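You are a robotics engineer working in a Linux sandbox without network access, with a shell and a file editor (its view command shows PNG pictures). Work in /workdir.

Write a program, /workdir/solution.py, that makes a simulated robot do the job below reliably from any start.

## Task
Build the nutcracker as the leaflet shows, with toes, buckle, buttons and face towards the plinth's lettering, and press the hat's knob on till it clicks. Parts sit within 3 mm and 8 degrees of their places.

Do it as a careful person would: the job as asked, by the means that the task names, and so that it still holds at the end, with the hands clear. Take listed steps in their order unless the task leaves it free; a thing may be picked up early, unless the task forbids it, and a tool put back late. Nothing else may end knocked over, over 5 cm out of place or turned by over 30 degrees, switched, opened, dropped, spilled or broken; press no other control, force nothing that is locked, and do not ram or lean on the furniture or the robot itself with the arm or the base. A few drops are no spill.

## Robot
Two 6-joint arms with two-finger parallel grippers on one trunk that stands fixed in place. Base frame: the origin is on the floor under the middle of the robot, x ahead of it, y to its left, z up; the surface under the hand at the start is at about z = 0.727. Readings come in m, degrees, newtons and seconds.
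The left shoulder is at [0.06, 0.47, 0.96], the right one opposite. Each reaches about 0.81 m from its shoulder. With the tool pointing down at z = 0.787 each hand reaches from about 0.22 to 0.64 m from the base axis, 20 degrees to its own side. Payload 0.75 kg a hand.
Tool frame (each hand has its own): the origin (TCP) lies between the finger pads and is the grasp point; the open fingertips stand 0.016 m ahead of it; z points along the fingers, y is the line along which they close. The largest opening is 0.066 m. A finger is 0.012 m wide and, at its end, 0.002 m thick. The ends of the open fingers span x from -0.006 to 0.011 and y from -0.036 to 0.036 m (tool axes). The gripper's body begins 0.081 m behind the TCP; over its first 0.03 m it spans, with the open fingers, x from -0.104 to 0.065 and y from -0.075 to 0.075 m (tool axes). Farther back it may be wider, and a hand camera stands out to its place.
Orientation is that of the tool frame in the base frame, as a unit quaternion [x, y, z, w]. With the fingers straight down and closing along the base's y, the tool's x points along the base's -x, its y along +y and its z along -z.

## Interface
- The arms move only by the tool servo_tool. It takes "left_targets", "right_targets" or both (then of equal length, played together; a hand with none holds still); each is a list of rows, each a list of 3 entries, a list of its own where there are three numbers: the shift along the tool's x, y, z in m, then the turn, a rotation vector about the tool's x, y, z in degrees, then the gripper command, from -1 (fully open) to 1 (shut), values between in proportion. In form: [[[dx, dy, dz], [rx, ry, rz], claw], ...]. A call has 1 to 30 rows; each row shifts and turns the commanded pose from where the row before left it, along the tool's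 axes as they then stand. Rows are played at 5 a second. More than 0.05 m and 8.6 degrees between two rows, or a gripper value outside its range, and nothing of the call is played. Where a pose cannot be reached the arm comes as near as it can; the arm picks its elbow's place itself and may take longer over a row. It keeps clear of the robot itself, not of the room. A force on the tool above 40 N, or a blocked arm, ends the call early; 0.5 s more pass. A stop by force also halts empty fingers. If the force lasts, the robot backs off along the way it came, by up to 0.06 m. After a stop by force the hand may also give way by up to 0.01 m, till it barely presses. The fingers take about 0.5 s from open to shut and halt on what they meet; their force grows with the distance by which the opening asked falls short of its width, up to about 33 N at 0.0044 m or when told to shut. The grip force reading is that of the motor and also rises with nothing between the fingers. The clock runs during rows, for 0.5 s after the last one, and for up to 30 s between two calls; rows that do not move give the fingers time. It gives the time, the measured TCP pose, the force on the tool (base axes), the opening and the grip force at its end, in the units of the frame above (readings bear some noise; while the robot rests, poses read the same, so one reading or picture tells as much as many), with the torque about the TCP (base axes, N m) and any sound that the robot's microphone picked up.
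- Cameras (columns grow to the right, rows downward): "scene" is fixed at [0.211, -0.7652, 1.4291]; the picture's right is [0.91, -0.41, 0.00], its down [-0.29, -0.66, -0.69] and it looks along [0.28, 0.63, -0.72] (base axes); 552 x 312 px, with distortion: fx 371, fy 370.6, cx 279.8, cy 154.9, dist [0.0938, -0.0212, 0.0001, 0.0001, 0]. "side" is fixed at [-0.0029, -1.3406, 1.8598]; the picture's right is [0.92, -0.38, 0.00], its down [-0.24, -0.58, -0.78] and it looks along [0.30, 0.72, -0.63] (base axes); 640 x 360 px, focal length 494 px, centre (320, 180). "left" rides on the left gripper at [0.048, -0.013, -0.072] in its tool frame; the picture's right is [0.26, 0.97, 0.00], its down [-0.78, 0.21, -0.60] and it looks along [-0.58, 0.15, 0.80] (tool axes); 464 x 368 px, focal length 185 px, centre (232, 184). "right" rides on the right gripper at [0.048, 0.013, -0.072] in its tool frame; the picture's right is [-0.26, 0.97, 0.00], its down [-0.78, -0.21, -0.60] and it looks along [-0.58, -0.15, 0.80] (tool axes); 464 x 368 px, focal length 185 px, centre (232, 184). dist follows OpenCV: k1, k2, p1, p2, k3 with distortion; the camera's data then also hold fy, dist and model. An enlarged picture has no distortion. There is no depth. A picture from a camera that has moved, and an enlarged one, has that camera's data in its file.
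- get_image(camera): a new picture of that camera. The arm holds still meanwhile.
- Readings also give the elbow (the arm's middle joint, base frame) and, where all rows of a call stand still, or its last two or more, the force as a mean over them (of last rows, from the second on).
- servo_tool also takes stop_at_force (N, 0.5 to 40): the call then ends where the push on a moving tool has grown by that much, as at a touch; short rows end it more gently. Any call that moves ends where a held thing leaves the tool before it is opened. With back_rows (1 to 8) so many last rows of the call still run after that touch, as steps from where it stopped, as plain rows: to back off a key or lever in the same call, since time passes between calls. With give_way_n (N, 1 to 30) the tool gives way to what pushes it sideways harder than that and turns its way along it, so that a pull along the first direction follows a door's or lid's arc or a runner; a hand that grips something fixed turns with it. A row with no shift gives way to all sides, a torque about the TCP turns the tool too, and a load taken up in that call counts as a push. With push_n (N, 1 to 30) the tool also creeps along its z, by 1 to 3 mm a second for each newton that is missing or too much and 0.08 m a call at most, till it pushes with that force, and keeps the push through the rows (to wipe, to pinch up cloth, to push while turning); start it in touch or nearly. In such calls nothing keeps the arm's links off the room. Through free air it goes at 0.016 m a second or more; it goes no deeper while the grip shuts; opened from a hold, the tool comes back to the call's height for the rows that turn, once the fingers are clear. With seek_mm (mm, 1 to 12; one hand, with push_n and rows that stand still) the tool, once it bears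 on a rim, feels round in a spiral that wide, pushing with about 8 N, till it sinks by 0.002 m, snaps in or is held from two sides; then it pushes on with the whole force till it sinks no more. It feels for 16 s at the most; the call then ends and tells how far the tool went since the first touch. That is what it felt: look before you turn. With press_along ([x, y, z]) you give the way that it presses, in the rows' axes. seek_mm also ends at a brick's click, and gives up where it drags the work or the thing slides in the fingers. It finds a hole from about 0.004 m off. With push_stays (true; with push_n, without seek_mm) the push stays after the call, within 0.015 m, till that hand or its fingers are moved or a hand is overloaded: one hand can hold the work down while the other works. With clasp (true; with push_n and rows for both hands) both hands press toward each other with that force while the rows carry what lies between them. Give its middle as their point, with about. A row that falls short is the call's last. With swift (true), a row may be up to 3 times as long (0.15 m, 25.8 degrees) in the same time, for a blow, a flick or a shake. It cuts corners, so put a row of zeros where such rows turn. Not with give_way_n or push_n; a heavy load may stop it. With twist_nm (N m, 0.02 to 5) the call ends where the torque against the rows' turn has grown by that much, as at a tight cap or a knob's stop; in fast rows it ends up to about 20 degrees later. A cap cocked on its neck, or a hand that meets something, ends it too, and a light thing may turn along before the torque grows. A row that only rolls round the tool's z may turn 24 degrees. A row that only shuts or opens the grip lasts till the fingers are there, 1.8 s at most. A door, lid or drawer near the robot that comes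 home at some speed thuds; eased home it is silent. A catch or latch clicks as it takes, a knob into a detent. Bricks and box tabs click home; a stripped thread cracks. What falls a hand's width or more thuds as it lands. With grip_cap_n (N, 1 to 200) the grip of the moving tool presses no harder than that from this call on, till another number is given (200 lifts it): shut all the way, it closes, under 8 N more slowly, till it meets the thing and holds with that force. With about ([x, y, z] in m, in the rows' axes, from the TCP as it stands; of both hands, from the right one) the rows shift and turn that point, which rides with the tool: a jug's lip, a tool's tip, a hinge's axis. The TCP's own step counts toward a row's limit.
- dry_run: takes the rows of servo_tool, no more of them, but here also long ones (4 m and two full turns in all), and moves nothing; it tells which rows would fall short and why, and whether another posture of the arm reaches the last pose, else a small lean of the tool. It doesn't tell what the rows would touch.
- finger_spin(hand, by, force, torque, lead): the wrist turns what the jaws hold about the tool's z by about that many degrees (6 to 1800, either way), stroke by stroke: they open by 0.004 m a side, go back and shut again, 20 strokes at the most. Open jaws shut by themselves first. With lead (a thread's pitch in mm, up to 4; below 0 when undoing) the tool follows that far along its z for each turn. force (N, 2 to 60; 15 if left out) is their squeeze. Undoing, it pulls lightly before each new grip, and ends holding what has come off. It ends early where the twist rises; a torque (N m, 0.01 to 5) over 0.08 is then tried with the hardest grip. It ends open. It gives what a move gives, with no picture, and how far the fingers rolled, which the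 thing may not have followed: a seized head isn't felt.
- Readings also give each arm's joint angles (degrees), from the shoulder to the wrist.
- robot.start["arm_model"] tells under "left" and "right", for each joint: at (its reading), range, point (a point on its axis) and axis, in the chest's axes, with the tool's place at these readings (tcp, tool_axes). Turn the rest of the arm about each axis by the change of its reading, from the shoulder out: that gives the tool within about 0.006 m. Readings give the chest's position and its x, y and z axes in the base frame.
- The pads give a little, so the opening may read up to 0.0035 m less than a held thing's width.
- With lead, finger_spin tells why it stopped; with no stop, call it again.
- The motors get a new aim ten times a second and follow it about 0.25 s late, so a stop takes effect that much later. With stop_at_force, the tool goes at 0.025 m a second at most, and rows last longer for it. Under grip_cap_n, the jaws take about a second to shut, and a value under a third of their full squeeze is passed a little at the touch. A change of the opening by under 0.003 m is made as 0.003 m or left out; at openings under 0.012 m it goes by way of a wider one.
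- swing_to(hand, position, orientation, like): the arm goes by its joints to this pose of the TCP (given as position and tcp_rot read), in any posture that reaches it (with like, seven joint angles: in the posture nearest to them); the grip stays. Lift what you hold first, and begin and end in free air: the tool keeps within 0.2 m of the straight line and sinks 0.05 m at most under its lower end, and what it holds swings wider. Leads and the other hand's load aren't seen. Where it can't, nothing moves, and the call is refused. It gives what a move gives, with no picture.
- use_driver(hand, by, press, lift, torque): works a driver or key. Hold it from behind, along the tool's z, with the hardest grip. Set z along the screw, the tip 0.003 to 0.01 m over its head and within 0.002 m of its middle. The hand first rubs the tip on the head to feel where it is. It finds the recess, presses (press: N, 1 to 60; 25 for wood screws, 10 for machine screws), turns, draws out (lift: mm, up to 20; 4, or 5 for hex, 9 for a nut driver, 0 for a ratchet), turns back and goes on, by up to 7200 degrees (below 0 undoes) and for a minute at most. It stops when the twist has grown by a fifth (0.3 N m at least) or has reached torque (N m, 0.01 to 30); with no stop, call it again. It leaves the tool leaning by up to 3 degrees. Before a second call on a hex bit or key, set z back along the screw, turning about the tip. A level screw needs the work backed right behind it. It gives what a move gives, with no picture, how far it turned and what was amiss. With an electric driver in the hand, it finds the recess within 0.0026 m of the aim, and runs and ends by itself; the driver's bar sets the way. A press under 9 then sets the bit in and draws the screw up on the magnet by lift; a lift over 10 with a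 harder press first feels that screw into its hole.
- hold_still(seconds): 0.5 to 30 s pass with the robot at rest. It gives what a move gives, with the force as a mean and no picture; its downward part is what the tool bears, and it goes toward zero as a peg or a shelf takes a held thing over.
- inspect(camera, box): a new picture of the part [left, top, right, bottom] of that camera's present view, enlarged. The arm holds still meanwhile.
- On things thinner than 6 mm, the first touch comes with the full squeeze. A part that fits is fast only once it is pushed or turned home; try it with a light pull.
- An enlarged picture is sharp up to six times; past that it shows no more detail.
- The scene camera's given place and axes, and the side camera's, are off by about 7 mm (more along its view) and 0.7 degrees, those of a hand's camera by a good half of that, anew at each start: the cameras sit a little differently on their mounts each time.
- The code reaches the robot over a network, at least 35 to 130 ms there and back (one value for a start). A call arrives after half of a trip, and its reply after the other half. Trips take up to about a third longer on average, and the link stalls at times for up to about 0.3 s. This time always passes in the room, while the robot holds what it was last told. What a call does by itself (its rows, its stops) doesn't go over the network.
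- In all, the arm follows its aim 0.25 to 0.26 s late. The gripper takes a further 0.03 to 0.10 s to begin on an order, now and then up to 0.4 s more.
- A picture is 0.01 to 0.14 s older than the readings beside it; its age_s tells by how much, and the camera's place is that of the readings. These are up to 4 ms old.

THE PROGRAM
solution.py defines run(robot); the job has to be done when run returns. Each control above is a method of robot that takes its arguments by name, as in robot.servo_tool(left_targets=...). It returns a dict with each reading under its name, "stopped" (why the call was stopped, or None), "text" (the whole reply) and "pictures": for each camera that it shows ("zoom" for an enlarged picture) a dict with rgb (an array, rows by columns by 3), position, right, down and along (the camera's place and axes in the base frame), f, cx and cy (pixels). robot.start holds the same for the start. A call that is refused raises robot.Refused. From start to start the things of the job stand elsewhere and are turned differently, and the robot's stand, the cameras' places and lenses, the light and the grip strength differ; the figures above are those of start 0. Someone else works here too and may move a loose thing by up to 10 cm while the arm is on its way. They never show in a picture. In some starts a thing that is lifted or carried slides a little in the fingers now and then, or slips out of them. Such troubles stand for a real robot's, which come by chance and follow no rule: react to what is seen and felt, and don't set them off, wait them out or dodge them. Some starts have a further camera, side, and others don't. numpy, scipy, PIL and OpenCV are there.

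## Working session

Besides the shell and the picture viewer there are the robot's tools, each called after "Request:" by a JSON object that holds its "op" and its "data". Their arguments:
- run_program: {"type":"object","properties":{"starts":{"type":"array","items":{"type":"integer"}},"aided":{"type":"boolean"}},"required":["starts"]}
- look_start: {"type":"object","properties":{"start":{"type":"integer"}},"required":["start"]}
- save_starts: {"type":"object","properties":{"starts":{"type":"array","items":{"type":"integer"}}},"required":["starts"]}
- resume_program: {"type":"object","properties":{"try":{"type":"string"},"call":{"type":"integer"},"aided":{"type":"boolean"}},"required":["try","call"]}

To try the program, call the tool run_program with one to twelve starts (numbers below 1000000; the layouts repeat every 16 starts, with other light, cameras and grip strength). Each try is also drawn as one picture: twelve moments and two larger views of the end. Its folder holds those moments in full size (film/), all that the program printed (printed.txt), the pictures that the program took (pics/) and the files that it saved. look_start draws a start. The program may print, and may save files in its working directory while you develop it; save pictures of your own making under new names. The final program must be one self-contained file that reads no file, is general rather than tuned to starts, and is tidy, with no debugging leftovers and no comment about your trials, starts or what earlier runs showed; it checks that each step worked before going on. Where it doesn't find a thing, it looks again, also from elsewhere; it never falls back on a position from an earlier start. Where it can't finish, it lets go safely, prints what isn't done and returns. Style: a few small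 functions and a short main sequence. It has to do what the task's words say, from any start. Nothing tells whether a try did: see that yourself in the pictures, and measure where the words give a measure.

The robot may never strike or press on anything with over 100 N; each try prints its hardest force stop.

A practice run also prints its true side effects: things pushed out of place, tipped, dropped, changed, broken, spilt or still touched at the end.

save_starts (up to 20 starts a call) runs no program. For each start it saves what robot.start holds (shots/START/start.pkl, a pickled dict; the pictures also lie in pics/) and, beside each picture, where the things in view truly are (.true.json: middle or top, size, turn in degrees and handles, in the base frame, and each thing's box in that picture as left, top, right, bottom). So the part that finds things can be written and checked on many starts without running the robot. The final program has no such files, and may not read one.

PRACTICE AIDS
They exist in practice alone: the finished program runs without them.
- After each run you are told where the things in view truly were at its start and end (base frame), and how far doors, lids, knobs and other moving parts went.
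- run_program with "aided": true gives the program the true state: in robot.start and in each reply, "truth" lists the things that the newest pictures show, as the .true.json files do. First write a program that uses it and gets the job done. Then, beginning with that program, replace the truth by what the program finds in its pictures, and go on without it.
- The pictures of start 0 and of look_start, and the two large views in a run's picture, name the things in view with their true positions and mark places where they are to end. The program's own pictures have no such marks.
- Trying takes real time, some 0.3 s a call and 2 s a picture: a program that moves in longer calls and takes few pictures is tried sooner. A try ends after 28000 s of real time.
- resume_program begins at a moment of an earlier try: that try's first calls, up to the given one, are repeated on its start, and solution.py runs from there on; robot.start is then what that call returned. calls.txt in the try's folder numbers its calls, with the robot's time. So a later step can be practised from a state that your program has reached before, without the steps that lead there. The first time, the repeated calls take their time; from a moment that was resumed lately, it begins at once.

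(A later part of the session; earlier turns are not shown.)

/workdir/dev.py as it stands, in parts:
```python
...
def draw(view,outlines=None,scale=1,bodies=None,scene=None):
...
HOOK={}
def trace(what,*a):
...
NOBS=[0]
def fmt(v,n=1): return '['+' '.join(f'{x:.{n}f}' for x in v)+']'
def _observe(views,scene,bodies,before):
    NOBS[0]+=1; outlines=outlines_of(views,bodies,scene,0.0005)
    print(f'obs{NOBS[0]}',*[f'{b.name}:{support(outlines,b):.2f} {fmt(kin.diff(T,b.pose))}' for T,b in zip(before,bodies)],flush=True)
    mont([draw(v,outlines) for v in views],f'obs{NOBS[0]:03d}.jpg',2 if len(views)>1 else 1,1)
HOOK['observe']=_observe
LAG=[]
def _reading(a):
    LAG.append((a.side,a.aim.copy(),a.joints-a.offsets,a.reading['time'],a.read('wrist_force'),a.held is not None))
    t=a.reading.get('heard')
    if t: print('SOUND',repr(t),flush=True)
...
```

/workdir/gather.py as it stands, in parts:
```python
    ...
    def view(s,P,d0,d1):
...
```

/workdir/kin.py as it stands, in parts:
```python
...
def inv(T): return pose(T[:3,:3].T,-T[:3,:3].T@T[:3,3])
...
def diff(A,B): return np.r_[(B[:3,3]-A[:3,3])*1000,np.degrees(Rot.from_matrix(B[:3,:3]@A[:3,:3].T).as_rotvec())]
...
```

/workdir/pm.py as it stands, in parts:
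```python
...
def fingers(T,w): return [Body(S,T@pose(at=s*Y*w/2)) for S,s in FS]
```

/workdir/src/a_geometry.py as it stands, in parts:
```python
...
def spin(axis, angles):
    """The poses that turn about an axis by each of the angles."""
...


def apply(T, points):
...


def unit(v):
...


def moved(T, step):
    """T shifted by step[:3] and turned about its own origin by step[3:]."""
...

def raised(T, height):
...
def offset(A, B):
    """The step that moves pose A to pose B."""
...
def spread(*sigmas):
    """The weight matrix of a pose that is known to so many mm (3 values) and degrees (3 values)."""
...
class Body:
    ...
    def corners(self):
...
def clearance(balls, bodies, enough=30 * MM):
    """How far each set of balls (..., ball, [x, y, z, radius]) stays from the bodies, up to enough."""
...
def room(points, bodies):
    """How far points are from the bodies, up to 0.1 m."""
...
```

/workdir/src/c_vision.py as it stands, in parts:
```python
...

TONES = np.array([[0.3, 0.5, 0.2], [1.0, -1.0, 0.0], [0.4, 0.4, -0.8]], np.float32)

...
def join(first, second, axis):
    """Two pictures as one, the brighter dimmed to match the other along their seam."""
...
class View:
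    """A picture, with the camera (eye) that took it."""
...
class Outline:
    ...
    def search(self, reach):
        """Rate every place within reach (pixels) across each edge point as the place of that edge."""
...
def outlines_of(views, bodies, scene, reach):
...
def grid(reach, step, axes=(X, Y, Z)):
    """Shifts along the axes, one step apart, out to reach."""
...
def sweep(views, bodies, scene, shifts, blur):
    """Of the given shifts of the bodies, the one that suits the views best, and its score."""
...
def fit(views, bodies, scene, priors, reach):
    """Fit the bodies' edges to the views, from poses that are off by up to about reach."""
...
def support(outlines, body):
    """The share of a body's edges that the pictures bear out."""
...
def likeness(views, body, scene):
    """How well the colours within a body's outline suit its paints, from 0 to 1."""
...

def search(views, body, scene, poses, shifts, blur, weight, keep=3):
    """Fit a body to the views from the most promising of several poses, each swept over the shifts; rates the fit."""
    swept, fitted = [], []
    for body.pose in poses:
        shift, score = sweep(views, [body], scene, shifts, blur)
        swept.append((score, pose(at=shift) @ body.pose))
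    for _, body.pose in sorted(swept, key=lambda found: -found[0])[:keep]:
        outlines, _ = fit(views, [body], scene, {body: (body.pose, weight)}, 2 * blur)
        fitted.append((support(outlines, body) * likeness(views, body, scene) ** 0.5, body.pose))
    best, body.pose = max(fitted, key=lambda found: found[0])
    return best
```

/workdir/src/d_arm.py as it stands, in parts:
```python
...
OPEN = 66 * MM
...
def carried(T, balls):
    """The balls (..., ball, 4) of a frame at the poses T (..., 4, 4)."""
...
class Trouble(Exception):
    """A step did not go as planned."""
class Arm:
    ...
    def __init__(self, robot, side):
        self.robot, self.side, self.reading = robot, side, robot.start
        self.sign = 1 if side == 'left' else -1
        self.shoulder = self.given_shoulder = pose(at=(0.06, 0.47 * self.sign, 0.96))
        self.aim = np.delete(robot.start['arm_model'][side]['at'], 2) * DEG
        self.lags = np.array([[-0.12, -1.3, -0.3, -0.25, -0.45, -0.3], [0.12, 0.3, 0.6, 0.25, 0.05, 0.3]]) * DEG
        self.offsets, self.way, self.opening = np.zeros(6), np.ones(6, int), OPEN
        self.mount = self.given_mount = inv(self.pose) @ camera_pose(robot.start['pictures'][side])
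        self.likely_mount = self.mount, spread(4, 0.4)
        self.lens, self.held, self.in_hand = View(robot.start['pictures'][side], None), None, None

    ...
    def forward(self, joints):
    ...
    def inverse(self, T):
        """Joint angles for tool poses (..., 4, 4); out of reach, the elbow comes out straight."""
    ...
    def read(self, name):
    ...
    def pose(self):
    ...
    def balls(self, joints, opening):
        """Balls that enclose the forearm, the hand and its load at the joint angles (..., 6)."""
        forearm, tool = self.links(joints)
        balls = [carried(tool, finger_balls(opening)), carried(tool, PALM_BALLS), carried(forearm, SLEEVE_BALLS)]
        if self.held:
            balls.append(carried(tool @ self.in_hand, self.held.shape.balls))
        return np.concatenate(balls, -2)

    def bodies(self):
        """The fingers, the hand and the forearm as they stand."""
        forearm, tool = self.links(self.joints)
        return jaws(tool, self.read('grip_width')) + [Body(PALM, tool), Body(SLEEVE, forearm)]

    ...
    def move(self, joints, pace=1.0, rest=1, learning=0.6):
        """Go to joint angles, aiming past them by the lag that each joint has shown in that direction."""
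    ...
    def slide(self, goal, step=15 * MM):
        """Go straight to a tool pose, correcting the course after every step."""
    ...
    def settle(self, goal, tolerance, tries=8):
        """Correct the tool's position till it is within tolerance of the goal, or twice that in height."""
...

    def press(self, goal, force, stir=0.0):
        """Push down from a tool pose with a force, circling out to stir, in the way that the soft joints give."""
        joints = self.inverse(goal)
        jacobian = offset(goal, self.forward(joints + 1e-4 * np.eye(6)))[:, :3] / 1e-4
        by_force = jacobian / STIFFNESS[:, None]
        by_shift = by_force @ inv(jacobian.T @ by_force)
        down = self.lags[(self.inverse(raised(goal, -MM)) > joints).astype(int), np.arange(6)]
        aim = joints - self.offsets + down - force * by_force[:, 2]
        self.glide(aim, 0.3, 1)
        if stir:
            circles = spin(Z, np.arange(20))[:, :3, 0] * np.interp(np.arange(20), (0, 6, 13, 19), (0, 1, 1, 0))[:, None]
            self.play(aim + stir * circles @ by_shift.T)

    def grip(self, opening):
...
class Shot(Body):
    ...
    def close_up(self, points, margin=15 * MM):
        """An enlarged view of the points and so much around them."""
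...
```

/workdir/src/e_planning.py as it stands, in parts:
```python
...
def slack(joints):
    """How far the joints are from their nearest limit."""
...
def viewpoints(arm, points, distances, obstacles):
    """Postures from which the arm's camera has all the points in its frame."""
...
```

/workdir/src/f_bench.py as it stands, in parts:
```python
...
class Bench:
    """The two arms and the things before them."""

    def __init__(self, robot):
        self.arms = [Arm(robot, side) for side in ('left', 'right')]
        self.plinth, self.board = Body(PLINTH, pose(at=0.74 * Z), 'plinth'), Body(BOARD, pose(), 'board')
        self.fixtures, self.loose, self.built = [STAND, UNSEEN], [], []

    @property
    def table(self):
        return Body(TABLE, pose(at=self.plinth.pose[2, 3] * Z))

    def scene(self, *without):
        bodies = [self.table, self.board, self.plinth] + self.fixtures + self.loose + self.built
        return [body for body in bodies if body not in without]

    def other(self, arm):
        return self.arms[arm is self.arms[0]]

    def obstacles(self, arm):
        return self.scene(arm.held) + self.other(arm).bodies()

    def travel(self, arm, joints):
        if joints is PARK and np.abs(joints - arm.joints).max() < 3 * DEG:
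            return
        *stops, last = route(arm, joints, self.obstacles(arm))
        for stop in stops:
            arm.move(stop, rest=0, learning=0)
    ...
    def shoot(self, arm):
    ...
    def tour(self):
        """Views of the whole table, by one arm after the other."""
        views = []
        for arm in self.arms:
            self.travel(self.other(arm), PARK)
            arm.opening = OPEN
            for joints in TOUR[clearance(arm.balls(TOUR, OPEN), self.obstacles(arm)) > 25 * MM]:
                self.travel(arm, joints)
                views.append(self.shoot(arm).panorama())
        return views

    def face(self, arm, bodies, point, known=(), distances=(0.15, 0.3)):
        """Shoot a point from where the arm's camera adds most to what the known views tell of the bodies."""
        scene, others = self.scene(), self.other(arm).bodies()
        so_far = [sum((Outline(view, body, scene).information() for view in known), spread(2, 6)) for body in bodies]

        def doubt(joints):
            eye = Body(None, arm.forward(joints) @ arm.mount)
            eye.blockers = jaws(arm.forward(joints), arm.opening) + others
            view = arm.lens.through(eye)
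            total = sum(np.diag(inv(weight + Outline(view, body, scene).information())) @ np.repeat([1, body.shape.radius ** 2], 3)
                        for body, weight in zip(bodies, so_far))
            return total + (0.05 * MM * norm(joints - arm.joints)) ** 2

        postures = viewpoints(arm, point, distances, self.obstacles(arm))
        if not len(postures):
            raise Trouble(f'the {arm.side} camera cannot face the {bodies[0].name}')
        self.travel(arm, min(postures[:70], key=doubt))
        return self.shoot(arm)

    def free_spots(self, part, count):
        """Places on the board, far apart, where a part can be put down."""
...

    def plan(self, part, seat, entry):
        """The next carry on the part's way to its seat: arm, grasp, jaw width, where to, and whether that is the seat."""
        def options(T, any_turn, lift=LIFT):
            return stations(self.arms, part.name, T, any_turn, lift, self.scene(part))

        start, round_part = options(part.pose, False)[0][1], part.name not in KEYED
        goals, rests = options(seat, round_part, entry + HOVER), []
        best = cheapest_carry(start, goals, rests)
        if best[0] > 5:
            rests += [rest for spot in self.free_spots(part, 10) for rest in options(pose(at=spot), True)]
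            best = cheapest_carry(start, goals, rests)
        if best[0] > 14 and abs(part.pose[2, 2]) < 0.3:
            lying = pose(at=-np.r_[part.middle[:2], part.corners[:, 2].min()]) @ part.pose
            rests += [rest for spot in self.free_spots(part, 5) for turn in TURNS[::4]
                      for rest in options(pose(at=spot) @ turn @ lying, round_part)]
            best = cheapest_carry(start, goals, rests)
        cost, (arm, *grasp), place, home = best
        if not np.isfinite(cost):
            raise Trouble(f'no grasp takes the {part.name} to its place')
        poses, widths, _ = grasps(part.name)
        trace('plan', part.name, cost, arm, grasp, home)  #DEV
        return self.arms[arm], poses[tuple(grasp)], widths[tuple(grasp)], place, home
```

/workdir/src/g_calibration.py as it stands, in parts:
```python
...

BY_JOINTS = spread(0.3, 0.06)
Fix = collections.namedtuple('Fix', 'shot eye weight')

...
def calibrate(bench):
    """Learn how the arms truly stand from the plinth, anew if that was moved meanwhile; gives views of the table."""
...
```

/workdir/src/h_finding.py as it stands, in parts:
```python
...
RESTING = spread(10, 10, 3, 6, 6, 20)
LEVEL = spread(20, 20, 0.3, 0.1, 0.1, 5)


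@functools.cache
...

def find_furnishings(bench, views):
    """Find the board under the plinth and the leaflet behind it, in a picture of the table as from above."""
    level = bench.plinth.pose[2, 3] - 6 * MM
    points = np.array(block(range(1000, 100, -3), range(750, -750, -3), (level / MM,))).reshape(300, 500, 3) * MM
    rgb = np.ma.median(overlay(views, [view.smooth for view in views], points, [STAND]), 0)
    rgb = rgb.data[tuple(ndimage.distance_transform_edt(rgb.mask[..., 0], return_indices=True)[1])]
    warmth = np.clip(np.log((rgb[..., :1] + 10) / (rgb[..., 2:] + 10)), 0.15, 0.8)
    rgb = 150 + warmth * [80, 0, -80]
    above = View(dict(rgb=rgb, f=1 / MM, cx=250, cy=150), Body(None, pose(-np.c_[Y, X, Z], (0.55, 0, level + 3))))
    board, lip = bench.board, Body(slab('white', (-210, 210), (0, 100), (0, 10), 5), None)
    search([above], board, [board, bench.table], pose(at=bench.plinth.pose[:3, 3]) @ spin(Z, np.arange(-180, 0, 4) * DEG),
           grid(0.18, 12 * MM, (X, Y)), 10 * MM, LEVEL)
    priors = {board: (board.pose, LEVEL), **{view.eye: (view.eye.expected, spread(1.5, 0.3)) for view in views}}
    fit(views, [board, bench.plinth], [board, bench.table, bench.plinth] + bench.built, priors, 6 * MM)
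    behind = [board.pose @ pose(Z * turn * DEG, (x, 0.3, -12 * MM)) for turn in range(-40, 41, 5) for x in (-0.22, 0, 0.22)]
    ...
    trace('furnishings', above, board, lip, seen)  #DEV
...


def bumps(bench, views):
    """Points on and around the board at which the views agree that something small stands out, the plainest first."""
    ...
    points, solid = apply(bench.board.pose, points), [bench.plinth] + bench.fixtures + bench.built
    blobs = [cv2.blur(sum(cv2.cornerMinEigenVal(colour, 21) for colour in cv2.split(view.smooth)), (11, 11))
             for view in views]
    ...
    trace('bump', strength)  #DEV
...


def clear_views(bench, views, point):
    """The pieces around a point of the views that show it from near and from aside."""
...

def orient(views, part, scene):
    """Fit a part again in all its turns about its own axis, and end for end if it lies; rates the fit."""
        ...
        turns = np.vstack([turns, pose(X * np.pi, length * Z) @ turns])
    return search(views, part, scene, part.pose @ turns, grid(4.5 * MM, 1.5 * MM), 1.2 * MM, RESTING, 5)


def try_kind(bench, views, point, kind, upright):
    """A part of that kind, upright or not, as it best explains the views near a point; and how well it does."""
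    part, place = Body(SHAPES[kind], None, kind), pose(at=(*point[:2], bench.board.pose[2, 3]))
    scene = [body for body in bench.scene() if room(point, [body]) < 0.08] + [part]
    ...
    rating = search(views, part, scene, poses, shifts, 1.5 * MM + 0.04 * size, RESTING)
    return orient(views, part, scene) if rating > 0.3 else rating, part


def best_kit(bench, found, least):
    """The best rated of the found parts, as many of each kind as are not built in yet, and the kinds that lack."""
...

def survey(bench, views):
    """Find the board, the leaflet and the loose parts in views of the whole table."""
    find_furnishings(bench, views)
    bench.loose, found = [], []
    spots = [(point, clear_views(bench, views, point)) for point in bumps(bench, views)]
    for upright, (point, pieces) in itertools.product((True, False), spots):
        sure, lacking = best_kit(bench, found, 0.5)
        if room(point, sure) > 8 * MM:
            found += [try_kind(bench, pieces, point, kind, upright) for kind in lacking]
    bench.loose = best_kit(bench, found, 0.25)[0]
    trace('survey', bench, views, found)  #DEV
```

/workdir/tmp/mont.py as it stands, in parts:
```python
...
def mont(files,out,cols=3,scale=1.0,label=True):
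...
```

```bash
cd /workdir && ./py - <<'E'
p='src/c_vision.py'; s=open(p).read()
a=s.index("def search(views")
s=s[:a]+'''def search(views, body, scene, poses, shifts, blur, weight, eyes=()):
    """Fit a body, and the given eyes for the while, from the best of some poses swept over the shifts; rates the fit."""
    swept, fitted, eyes = [], [], {eye: (eye.pose, BY_JOINTS) for eye in eyes}
    for body.pose in poses:
        shift, score = sweep(views, [body], scene, shifts, blur)
        swept.append((score, pose(at=shift) @ body.pose))
    for _, body.pose in sorted(swept, key=lambda found: -found[0])[:4]:
        outlines, _ = fit(views, [body], scene, {body: (body.pose, weight), **eyes}, 2 * blur)
        fitted.append((support(outlines, body) * likeness(views, body, scene) ** 0.5, body.pose))
        for eye, (eye.pose, _) in eyes.items():
            pass
    best, body.pose = max(fitted, key=lambda found: found[0])
    trace('search', body, fitted)  #DEV
    return best
'''.replace("""        for eye, (eye.pose, _) in eyes.items():
            pass
""","""        for eye in eyes:
            eye.pose = eyes[eye][0]
""")
s=s.replace("TONES = np.array([[0.3","BY_JOINTS = spread(0.3, 0.06)  # how well a calibrated arm tells where its camera is\nTONES = np.array([[0.3",1)
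open(p,'w').write(s)
p='src/g_calibration.py'; s=open(p).read()
s=s.replace("BY_JOINTS = spread(0.3, 0.06)\n","")
open(p,'w').write(s)

p='src/d_arm.py'; s=open(p).read()
s=s.replace("""        if self.held:
            self.held.pose = self.pose @ self.in_hand
        if self.reading['stopped']:
            self.aim = self.joints - self.offsets
            raise Trouble(f'the {self.side} arm was stopped: {self.reading["stopped"]}')
""","""        self.sounds += str(self.reading.get('heard', ''))
        if self.reading['stopped']:
            self.aim = self.joints - self.offsets
        if part := self.held:
            part.pose = self.pose @ self.in_hand
            if self.read('grip_width') < 4 * MM:
                self.held = None
                raise Trouble(f'the {part.name} is not in the fingers')
        if self.reading['stopped']:
            raise Trouble(f'the {self.side} arm was stopped: {self.reading["stopped"]}')
""")
s=s.replace("self.lens, self.held, self.in_hand = View(robot.start['pictures'][side], None), None, None","self.lens = View(robot.start['pictures'][side], None)\n        self.held, self.in_hand, self.taken_at, self.sounds = None, None, None, ''")
open(p,'w').write(s)

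p='src/f_bench.py'; s=open(p).read()
s=s.replace("""            for joints in TOUR[clearance(arm.balls(TOUR, OPEN), self.obstacles(arm)) > 25 * MM]:""","""            postures = TOUR + RANDOM.uniform(-3, 3, TOUR.shape) * DEG
            for joints in postures[clearance(arm.balls(postures, OPEN), self.obstacles(arm)) > 25 * MM]:""")
s=s.replace('''def face(self, arm, bodies, point, known=(), distances=(0.15, 0.3)):
        """Shoot a point from''','''def face(self, arm, bodies, points, known, along=None):
        """Shoot the points from''')
s=s.replace("""        postures = viewpoints(arm, point, distances, self.obstacles(arm))
        if not len(postures):""","""        postures = viewpoints(arm, points, (0.14, 0.3), self.obstacles(arm))
        if len(postures) < 20:
            postures += viewpoints(arm, points, (0.3, 0.45), self.obstacles(arm))
        if along is not None:
            postures = sorted(postures, key=lambda q: abs(unit((arm.forward(q) @ arm.mount)[:3, 3] - points[0]) @ along))[-15:]
        if not postures:""")
s=s.replace('''    def scene(self''','''    @property
    def step(self):
        """The leaflet's next step: the kind of part, what it goes on, its seat there and how far it slides down."""
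        kind, on, seat, entry = STEPS[len(self.built)]
        base = next(body for body in [self.plinth] + self.built if body.name == on)
        return kind, base, pose(at=np.array(seat) * MM), entry * MM

    def shift_work(self, shift):
        for body in [self.plinth] + self.built:
            body.pose = shift @ body.pose

    def scene(self''')
open(p,'w').write(s)

p='src/h_finding.py'; s=open(p).read()
s=s.replace("def orient(views, part, scene):","def orient(views, part, scene, eyes=()):").replace("1.2 * MM, RESTING, 5)","1.2 * MM, RESTING, eyes)")
s=s.replace('''def find_furnishings''','''def find_work(bench, views):
    """Find the plinth again, with what is built on it."""
    before = bench.plinth.pose
    seen = search(views, bench.plinth, [bench.plinth] + bench.built, before @ spin(Z, np.arange(-30, 31, 10) * DEG),
                  grid(0.16, 6 * MM, (X, Y)), 5 * MM, LEVEL)
    found, bench.plinth.pose = bench.plinth.pose, before
    trace('work', seen, fmt(offset(before, found)[:3] * 1000))  #DEV
    if seen < SEEN:
        raise Trouble('the plinth is not to be seen')
    bench.shift_work(found @ inv(before))


def find_furnishings''')
s=s.replace("LEVEL = spread(20, 20, 0.3, 0.1, 0.1, 5)\n","LEVEL = spread(20, 20, 0.3, 0.1, 0.1, 5)\nSEEN = 0.27  # the least rating of a fit that is believed\n")
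s=s.replace("""    blobs = [""","""    points[room(points, [bench.plinth]) < 0] += 30 * MM * Z
    blobs = [""")
s=s.replace("pose(at=(*point[:2], bench.board.pose[2, 3]))","pose(at=point - 6 * MM * Z)").replace("if rating > 0.3 else","if rating > SEEN else")
a=s.index("def survey")
s=s[:a]+'''def survey(bench, views):
    """Find the work, the board, the leaflet and the loose parts in views of the whole table."""
    find_work(bench, views)
    find_furnishings(bench, views)
    bench.loose, found, (_, base, seat, _) = [], [], bench.step
    points = [*bumps(bench, views), apply(base.pose @ seat, 8 * MM * Z)]
    for upright, (rank, point) in itertools.product((True, False), enumerate(points)):
        sure, lacking = best_kit(bench, found, np.interp(rank, (10, 24), (0.5, 0.39)))
        if lacking and room(point, sure) > 8 * MM:
            pieces = clear_views(bench, views, point)
            found += [try_kind(bench, pieces, point, kind, upright) for kind in lacking]
    bench.loose = best_kit(bench, found, SEEN)[0]
    trace('survey', bench, views, found)  #DEV


def examine(bench, part):
    """Look closely at a loose part from two sides, first at its front or its end."""
    arm, views = min(bench.arms, key=lambda arm: norm(arm.shoulder[:3, 3] - part.middle)), []
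    bench.travel(bench.other(arm), PARK)
    arm.opening = OPEN
    for along in (part.pose[:3, 1 if part.name in KEYED else 2], None):
        views.append(bench.face(arm, [part], part.corners, views, along).close_up(part.corners, 20 * MM))
    before = part.pose  #DEV
    search(views, part, bench.scene(), [part.pose], grid(14 * MM, 2 * MM), 2 * MM, RESTING)
    seen = orient(views, part, bench.scene(), [views[1].eye])
    trace('observe', 'examine', views, bench.scene(), [part], [before], [seen])  #DEV
    if seen < 1.3 * SEEN:
        raise Trouble(f'the {part.name} is not where it was seen')
'''
open(p,'w').write(s)
E
cat > src/i_handling.py <<'E'


# ---------------------------------------------------------------- taking and putting down

def see_resting(bench, arm, part, reach):
    """Measure where a part rests before the fingers."""
    views = [bench.shoot(arm).close_up(part.corners)]
    before = part.pose  #DEV
    seen = search(views, part, bench.scene(), [part.pose], grid(reach, MM, (X, Y)), 1.5 * MM, spread(10, 10, 0.5, 1, 1, 5))
    trace('observe', 'resting', views, bench.scene(), [part], [before], [seen])  #DEV
    if seen < SEEN:
        raise Trouble(f'the {part.name} is no longer in its place')


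def see_held(bench, arm, views):
    """Measure how a part sits in the fingers, where it may have slid and turned; rates the fit."""
    part, tool = arm.held, arm.pose
    axes = np.kron(np.eye(2), tool[:3, :3])
    poses = list(tool @ spin(Y, np.array([0, -15, 15]) * DEG) @ inv(tool) @ part.pose)
    poses += list(part.pose @ spin(Z, np.array([-15, 15]) * DEG)) * (part.name in KEYED)
    seen = search(views, part, bench.scene(), poses, grid(12 * MM, MM, tool[:3, [0, 2]].T), MM,
                  axes @ spread(3, 1, 3, 8, 8, 8) @ axes.T, [view.eye for view in views[1:]])
    arm.in_hand = inv(tool) @ part.pose
    return seen


def clasp(arm, part):
    arm.held, arm.in_hand = part, inv(arm.pose) @ part.pose
    arm.grip(arm.opening)
    trace('grip', arm.opening - GAP, arm.read('grip_width'), arm.read('grasp_force'))  #DEV


def unclasp(arm):
    arm.held = None
    arm.grip(arm.read('grip_width') + 1.7 * GAP)


def lift_clear(bench, arm):
    """Raise the held part till it is clear of everything, pegs included."""
    start, balls = arm.pose, carried(arm.held.pose, arm.held.shape.balls)
    height = next((h for h in np.arange(0, 0.13, 0.01) if clearance(balls + [0, 0, h, 0], bench.scene(arm.held)) > 15 * MM), 0)
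    arm.slide(raised(start, height + 10 * MM), 10 * MM)


def back_off(arm):
    arm.slide(arm.pose @ pose(at=-BACK * Z))


def take(bench, arm, part, grasp, width):
    arm.opening = min(width + GAP, OPEN)
    bench.travel(bench.other(arm), PARK)
    bench.travel(arm, arm.inverse(part.pose @ grasp @ pose(at=-BACK * Z)))
    see_resting(bench, arm, part, 12 * MM)
    arm.slide(part.pose @ grasp @ pose(at=-0.8 * BACK * Z))
    arm.slide(part.pose @ grasp, 10 * MM)
    see_resting(bench, arm, part, 4 * MM)
    arm.settle(part.pose @ grasp, MM)
    arm.taken_at = arm.pose, part.corners[:, 2].min()
    clasp(arm, part)
    lift_clear(bench, arm)


def can_hold(bench, arm, places):
    """Whether the arm can hold its part at each of the poses, with room for the hand."""
    joints = arm.inverse(places @ inv(arm.in_hand))
    hand = arm.balls(joints, arm.opening)[..., :-len(arm.held.shape.balls), :]
    return (slack(joints) > -2 * DEG) & (clearance(hand, bench.scene(arm.held)) > -MM)


def put_down(bench, arm, places):
    """Set the held part down in the first of the poses that suits its grip, or else where it was taken."""
    part = arm.held
    views = [bench.shoot(arm).close_up(part.corners)]
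    before = part.pose  #DEV
    seen = see_held(bench, arm, views)
    trace('observe', 'held', views, bench.scene(), [part], [before], [seen])  #DEV
    suited = places[can_hold(bench, arm, places) & can_hold(bench, arm, raised(places, LIFT))]
    tool, ground = (suited[0] @ inv(arm.in_hand), bench.board.pose[2, 3]) if len(suited) else arm.taken_at
    tool = raised(tool, ground - apply(tool @ arm.in_hand, part.shape.corners)[:, 2].min())
    bench.travel(arm, arm.inverse(raised(tool, LIFT)))
    arm.slide(raised(tool, 4 * MM), 10 * MM)
    arm.move(arm.inverse(raised(tool, -2 * MM)), pace=0.3, learning=0)
    unclasp(arm)
    back_off(arm)


# ---------------------------------------------------------------- fitting a part

def sight(bench, arm, part, base):
    """Measure a part and what it goes on together, with both cameras; the rest of the work shifts with the latter."""
    shots, before, steady = [bench.shoot(arm), bench.shoot(bench.other(arm))], base.pose, spread(2, 2, 0.7, 0.3, 0.3, 2)
    of_part, of_base = ([shot.close_up(body.corners) for shot in shots] for body in (part, base))
    was = [part.pose, base.pose]  #DEV
    seen = [search(of_base, base, bench.scene(), [before], grid(12 * MM, MM, (X, Y)), 1.5 * MM, steady, shots[1:]),
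            see_held(bench, arm, of_part) if arm.held else orient(of_part, part, bench.scene(), shots[1:])]
    priors = {part: (part.pose, spread(2, 3)), base: (base.pose, steady), shots[1]: (shots[1].pose, spread(1, 0.2))}
    fit(of_part + of_base, [part, base], bench.scene(), priors, 1.5 * MM)
    trace('observe', 'sight', of_part + of_base, bench.scene(), [part, base], was, seen[::-1])  #DEV
    found, base.pose = base.pose, before
    if min(seen) < SEEN:
        raise Trouble(f'the {part.name} or the {base.name} is not where it should be')
    bench.shift_work(moved(before, offset(before, found) * [1, 1, 1, 0, 0, base is bench.plinth]) @ inv(before))
    base.pose, arm.in_hand = found, inv(arm.pose) @ part.pose


def over(arm, place, height):
    """The tool pose that holds the part at a height over a place."""
    return place @ pose(at=height * Z) @ inv(arm.in_hand)


def height_over(arm, place):
    return (inv(place) @ arm.held.pose)[2, 3]


def push_home(arm, place):
    """Ease the held part down to its place, stirring it where it sticks."""
    stalls = 0
    while (height := height_over(arm, place)) > 0.5 * MM and stalls < 3:
        arm.move(arm.inverse(over(arm, place, max(height - 6 * MM, -2 * MM))), pace=0.3, learning=0)
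        trace('step', 'down', arm, place)  #DEV
        if height_over(arm, place) < 1.8 * MM:
            break
        if height_over(arm, place) > height - 2 * MM:
            arm.press(over(arm, place, height_over(arm, place)), 2 + stalls, (1 + stalls) * MM)
            trace('step', 'stir', arm, place)  #DEV
        stalls = stalls + 1 if height_over(arm, place) > height - MM else 0


def press_on(arm):
    """Press the held part down ever harder till it clicks, keeping the figure from leaning."""
    start, aside = arm.pose, np.zeros(3)
    for force in range(2, 28, 2):
        if 'snap' in arm.sounds:
            break
        arm.press(start, force, aside=aside)
        aside += 0.7 * offset(arm.pose, start)[:3] * [1, 1, 0]
        trace('press', force, fmt(offset(start, arm.pose)[:3] * 1000), fmt(arm.read('wrist_force')))  #DEV


def thread(bench, arm, base, seat, entry):
    """Bring the held part over its seat, under the other arm's camera, and slide it down."""
    part = arm.held
    bench.travel(arm, arm.inverse(over(arm, base.pose @ seat, entry + HOVER)))
    points = np.vstack([part.corners, apply(base.pose @ seat, part.shape.corners)])
    bench.face(bench.other(arm), [part, base], points, [bench.shoot(arm).frame])
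    sight(bench, arm, part, base)
    for _ in range(5):
        if not can_hold(bench, arm, np.array([raised(base.pose @ seat, height) for height in (0, entry)])).all():
            break
        arm.slide(over(arm, base.pose @ seat, entry + 14 * MM), 6 * MM)
        arm.slide(over(arm, base.pose @ seat, entry + 9 * MM), 7 * MM)
        sight(bench, arm, part, base)
        for height in (5, 2):
            arm.slide(over(arm, base.pose @ seat, entry + height * MM))
            trace('step', 'near', arm, base.pose @ seat)  #DEV
        push_home(arm, base.pose @ seat)
        if height_over(arm, base.pose @ seat) < entry - 4 * MM:
            return
        arm.slide(over(arm, base.pose @ seat, entry + HOVER))
    raise Trouble(f'the {part.name} does not go onto the {base.name}')


def sits(part, place):
    miss = offset(pose(), inv(place) @ part.pose) * [1, 1, 1, 1, 1, part.name in KEYED]
    trace('SITS', part.name, fmt(miss * np.repeat([1000, 57.3], 3)))  #DEV
    return norm(miss[:3]) < 2.2 * MM and norm(miss[3:]) < 4.5 * DEG


def mount(bench, arm, base, seat, entry):
    """Fit the held part, let go and check it; grip and set it again while it does not sit."""
    part, arm.sounds = arm.held, ''
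    thread(bench, arm, base, seat, entry)
    for _ in range(4):
        if part.name == 'knob':
            press_on(arm)
        arm.press(arm.pose, 0)
        unclasp(arm)
        sight(bench, arm, part, base)
        if sits(part, base.pose @ seat) and (part.name != 'knob' or 'snap' in arm.sounds):
            bench.loose.remove(part)
            bench.built.append(part)
            return back_off(arm)
        clasp(arm, part)
        arm.slide(over(arm, base.pose @ seat, height_over(arm, base.pose @ seat) + 2 * MM), 5 * MM)
        push_home(arm, base.pose @ seat)
    raise Trouble(f'the {part.name} does not sit in its place')
E
cat > src/j_main.py <<'E'


# ---------------------------------------------------------------- the job

def add_part(bench):
    """Do the leaflet's next step, by way of places on the board where the part is gripped anew."""
    kind, base, seat, entry = bench.step
    parts = [part for part in bench.loose if part.name == kind]
    if not parts:
        raise Trouble(f'no {kind} is to be seen')
    part = min(parts, key=lambda part: norm(part.middle - bench.plinth.middle))
    for _ in range(5):
        examine(bench, part)
        arm, grasp, width, place, home = bench.plan(part, base.pose @ seat, entry)
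        take(bench, arm, part, grasp, width)
        if home:
            return mount(bench, arm, base, inv(base.pose) @ place, entry)
        put_down(bench, arm, np.array([place, *bench.stands(part)]))
    raise Trouble(f'the {kind} keeps ending up badly')


def clear_hands(bench):
    """Put down whatever is held and take both hands away."""
    for arm in sorted(bench.arms, key=lambda arm: arm.held is not None):
        if arm.held:
            lift_clear(bench, arm)
            put_down(bench, arm, bench.stands(arm.held))
        elif clearance(arm.balls(arm.joints, arm.opening), bench.scene()) < 15 * MM:
            back_off(arm)
        bench.travel(arm, PARK)


def build(bench):
    """Work through the leaflet; after any trouble, clear the hands and look over the table again."""
    survey(bench, calibrate(bench))
    troubles, lost = collections.Counter(), False
    while len(bench.built) < len(STEPS) and troubles[len(bench.built)] < 5:
        try:
            if lost:
                clear_hands(bench)
                survey(bench, bench.tour())
                lost = False
            add_part(bench)
        except Trouble as trouble:
            print(f'Trouble: {trouble}.')
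            troubles[len(bench.built)] += 1
            lost = True


def run(robot):
    bench = Bench(robot)
    for stage in (build, clear_hands, clear_hands):
        try:
            stage(bench)
        except (Trouble, robot.Refused) as trouble:
            print(f'Stopped: {trouble}.')
    left = [step[0] for step in STEPS[len(bench.built):]]
    print(f'Not fitted: {", ".join(left)}.' if left else 'The nutcracker is built and its knob has clicked.')
E
./py - <<'E'
p='src/f_bench.py'; s=open(p).read()
s=s.replace('''    def plan(self''','''    def stands(self, part):
        """Poses in which a part can stand on the board."""
        return np.vstack([pose(at=spot) @ TURNS for spot in self.free_spots(part, 10)])

    def plan(self''')
open(p,'w').write(s)
p='src/d_arm.py'; s=open(p).read()
s=s.replace("def press(self, goal, force, stir=0.0):","def press(self, goal, force, stir=0.0, aside=(0, 0, 0)):").replace("down - force * by_force[:, 2]\n","down - force * by_force[:, 2] + by_shift @ aside\n")
open(p,'w').write(s)
p='dev.py'; s=open(p).read()
a=s.index("def _observe"); b=s.index("HOOK['observe']")
s=s[:a]+'''LAST={}
def _observe(what,views,scene,bodies,before,seen):
    NOBS[0]+=1; outlines=outlines_of(views,bodies,scene,0.0005); alt=''
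    if what=='examine': alt='alt '+fmt([max([r for r,T in LAST[bodies[0]] if norm(kin.diff(T,bodies[0].pose)[3:])>12]+[0])],2)
    print(f'obs{NOBS[0]}',what,*[f'{b.name}:{r:.2f} {fmt(kin.diff(T,b.pose))}' for T,b,r in zip(before,bodies,seen)],alt,flush=True)
    mont([draw(v,outlines) for v in views],f'obs{NOBS[0]:03d}.jpg',len(views),1)
HOOK['search']=lambda b,f:LAST.update({b:f}) if len(LAST)<3000 else 0
HOOK['furnishings']=HOOK['bump']=lambda *a:0
def _survey(b,views,found):
    R={p:r for r,p in found}; print('survey',*[f'{p.name}{R[p]*100:.0f}'+('' if p.pose[2,2]>.98 else f'(t{np.degrees(np.arccos(p.pose[2,2])):.0f})') for p in b.loose],f'cpu {time.process_time():.0f}',flush=True)
HOOK['survey']=_survey
'''+s[b:]
open(p,'w').write(s)
E
cat tmp/p1.py
```

```text
from simworld import *
TR=pickle.load(open('truth.pkl','rb'))
for k in SHAPES: t=time.time(); g=grasps(k); print(k,np.isfinite(g[2]).sum(),round(time.time()-t,1),end='; ')
print()
HOOK['plan']=lambda *a:print(style(*a),end=' ') if a[1]>4 else 0
for st in map(int,sys.argv[1:]):
    b=Bench(Fake(st)); b.loose,b.plinth,b.board=from_truth(TR[st]); t0=time.time(); built={'plinth':b.plinth}; print(st,end=' ')
    for kind,base,seat,entry in STEPS:
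        goal=built[base].pose@pose(at=np.array(seat)*MM); c=[p for p in b.loose if p.name==kind]
        if c:
            part=c[0]
            try:
                for hop in range(4):
                    arm,g,w,part.pose,home=b.plan(part,goal,entry*MM)
                    if home: break
            except Trouble as e: print('FAIL',kind,end=' ')
            b.loose.remove(part)
        part=Body(SHAPES[kind],goal,kind); b.built.append(part); built[kind]=part
    print(round(time.time()-t0))
```

```bash
cd /workdir && ls && wc -l src/*.py && cat dev.py
```

```text
P.pkl
P_old.pkl
__pycache__
dev.py
exp1.py
exp2.py
exp3.py
gather.py
kin.py
pics
pm.py
py
runs
shots
simworld.py
solution.py
src
start0
tmp
truth.pkl
  168 src/a_geometry.py
   59 src/b_parts.py
  240 src/c_vision.py
  235 src/d_arm.py
  104 src/e_planning.py
  126 src/f_bench.py
   97 src/g_calibration.py
  152 src/h_finding.py
  186 src/i_handling.py
   58 src/j_main.py
 1425 total
import pickle,sys,glob,time,os
os.environ['OPENBLAS_NUM_THREADS']='1'
sys.path.insert(0,'/workdir/tmp')
from mont import mont
import kin
for f in sorted(glob.glob('/workdir/src/[a-y]_*.py')): exec(compile(open(f).read(),f,'exec'))
def draw(view,outlines=None,scale=1,bodies=None,scene=None):
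    im=cv2.resize(view.rgb,None,fx=scale,fy=scale,interpolation=cv2.INTER_CUBIC)
    if outlines is None: outlines=outlines_of([view],bodies,scene or bodies,0.0005)
    for o in outlines:
        if o.view is view:
            px=view.project(apply(o.body.pose,o.points))[0]; w=o.match(1.0)[1]
            for p,k in zip(px,w):
                cv2.circle(im,tuple((((p+.5)*scale-.5)*16).astype(int).tolist()),10,(0,255,0) if k>0.3 else (255,0,255),-1,cv2.LINE_AA,4)
    return im
def tpose(t):
    return pose(Z*t['yaw']*DEG,[*t['centre'][:2],t['foot_top_z'][0]])
from scipy.spatial import cKDTree
def psolve(outlines,priors,widths,makers,params,psig=3.0,free=None):
    """makers: {body: fn(params)->Shape}"""
    names=[k for k in params if free is None or k in free]
    cache={}
    def dshape(fn):
        if fn not in cache:
            class Spy(dict):
                used=set()
                def __getitem__(s,k): s.used.add(k); return dict.__getitem__(s,k)
            sp=Spy(params); sp.used=set(); S=fn(sp); d={}
            for k in names:
                if k in sp.used:
                    S2=fn({**params,k:params[k]+0.003}); dist,j=cKDTree(np.c_[S2.points,1e-3*(S2.left+S2.right)]).query(np.c_[S.points,1e-3*(S.left+S.right)])
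                    d[k]=(S2.points[j]-S.points)/0.003*(dist<2e-5)[:,None]
            cache[fn]=d
        return cache[fn]
    slot={b:np.arange(6*i,6*i+6) for i,b in enumerate(priors)}; n0=6*len(slot); N=n0+len(names); tot=np.zeros(len(names))
    for width in widths:
        H=np.zeros((N,N));g=np.zeros(N)
        for b,(T,W) in priors.items(): H[np.ix_(slot[b],slot[b])]=W; g[slot[b]]=W@offset(b.pose,T)
        H[n0:,n0:]=np.eye(len(names))/psig**2; g[n0:]=-tot/psig**2
        for o in outlines:
            px=max(0.8,width*o.scale); miss,w,world,slope=o.match(px); J=[];I=[]
            for b,sg in ((o.body,1),(o.view.eye,-1)):
                if b in slot: J.append(sg*np.c_[slope,np.cross(world-b.pose[:3,3],slope)]); I+=list(slot[b])
            if o.body in makers:
                for k,d in dshape(makers[o.body]).items(): J.append(((slope@o.body.pose[:3,:3])*d[o.index]).sum(1)[:,None]); I.append(n0+names.index(k))
            if not J: continue
            J=np.hstack(J); A=J.T*w/px**2; H[np.ix_(I,I)]+=A@J; g[I]+=A@miss
        st=np.linalg.solve(H,g); tot+=st[n0:]
        for b in priors: b.pose=moved(b.pose,st[slot[b]])
        for o in outlines:
            if o.body in makers:
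                for k,d in dshape(makers[o.body]).items(): o.points=o.points+d[o.index]*st[n0+names.index(k)]
    for k,t in zip(names,tot): params[k]+=t
    S={fn:fn(params) for fn in set(makers.values())}
    for b,fn in makers.items(): b.shape=S[fn]
    return dict(zip(names,np.sqrt(np.diag(inv(H))[n0:])))
HOOK={}
def trace(what,*a):
    if what in HOOK: return HOOK[what](*a)
    print(what,*[round(float(x),3) if isinstance(x,(float,np.floating)) else x for x in a],flush=True)
def style(name,cost,arm,grasp,home): s=int(grasp[1]); return f'{name}:{"LR"[arm]}{s//6*10 if s<96 else "END"}{"f"*(s//3%2)}{["","s","X"][s%3]}({cost:.1f})'
HOOK['plan']=lambda *a:print('plan',style(*a),'home' if a[-1] else 'rest',flush=True)
NOBS=[0]
def fmt(v,n=1): return '['+' '.join(f'{x:.{n}f}' for x in v)+']'
LAST={}
def _observe(what,views,scene,bodies,before,seen):
    NOBS[0]+=1; outlines=outlines_of(views,bodies,scene,0.0005); alt=''
    if what=='examine': alt='alt '+fmt([max([r for r,T in LAST[bodies[0]] if norm(kin.diff(T,bodies[0].pose)[3:])>12]+[0])],2)
    print(f'obs{NOBS[0]}',what,*[f'{b.name}:{r:.2f} {fmt(kin.diff(T,b.pose))}' for T,b,r in zip(before,bodies,seen)],alt,flush=True)
    mont([draw(v,outlines) for v in views],f'obs{NOBS[0]:03d}.jpg',len(views),1)
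HOOK['search']=lambda b,f:LAST.update({b:f}) if len(LAST)<3000 else 0
HOOK['furnishings']=HOOK['bump']=lambda *a:0
def _survey(b,views,found):
    R={p:r for r,p in found}; print('survey',*[f'{p.name}{R[p]*100:.0f}'+('' if p.pose[2,2]>.98 else f'(t{np.degrees(np.arccos(p.pose[2,2])):.0f})') for p in b.loose],f'cpu {time.process_time():.0f}',flush=True)
HOOK['survey']=_survey
HOOK['observe']=_observe
LAG=[]
def _reading(a):
    LAG.append((a.side,a.aim.copy(),a.joints-a.offsets,a.reading['time'],a.read('wrist_force'),a.held is not None))
    t=a.reading.get('heard')
    if t: print('SOUND',repr(t),flush=True)
HOOK['reading']=_reading
def _step(what,a,place): print(' ',what,fmt(kin.diff(place,a.held.pose)),'F',fmt(a.read('wrist_force'),0),flush=True)
HOOK['step']=_step
FIXS=[]
HOOK['fix']=lambda a,c:FIXS.append(c)
def _cal(b,w,fixes): print('calibrated',f'{w:.1f}',len(fixes),'of',len(FIXS),'sup',fmt(np.percentile(FIXS,[0,50]),2),*[fmt(np.degrees(a.offsets))+fmt(kin.diff(a.given_shoulder,a.shoulder)) for a in b.arms],'t',b.arms[1].reading['time'],flush=True)
HOOK['calibrated']=_cal
WORST=[]
HOOK['adjust']=lambda w:WORST.append(w.max())
```

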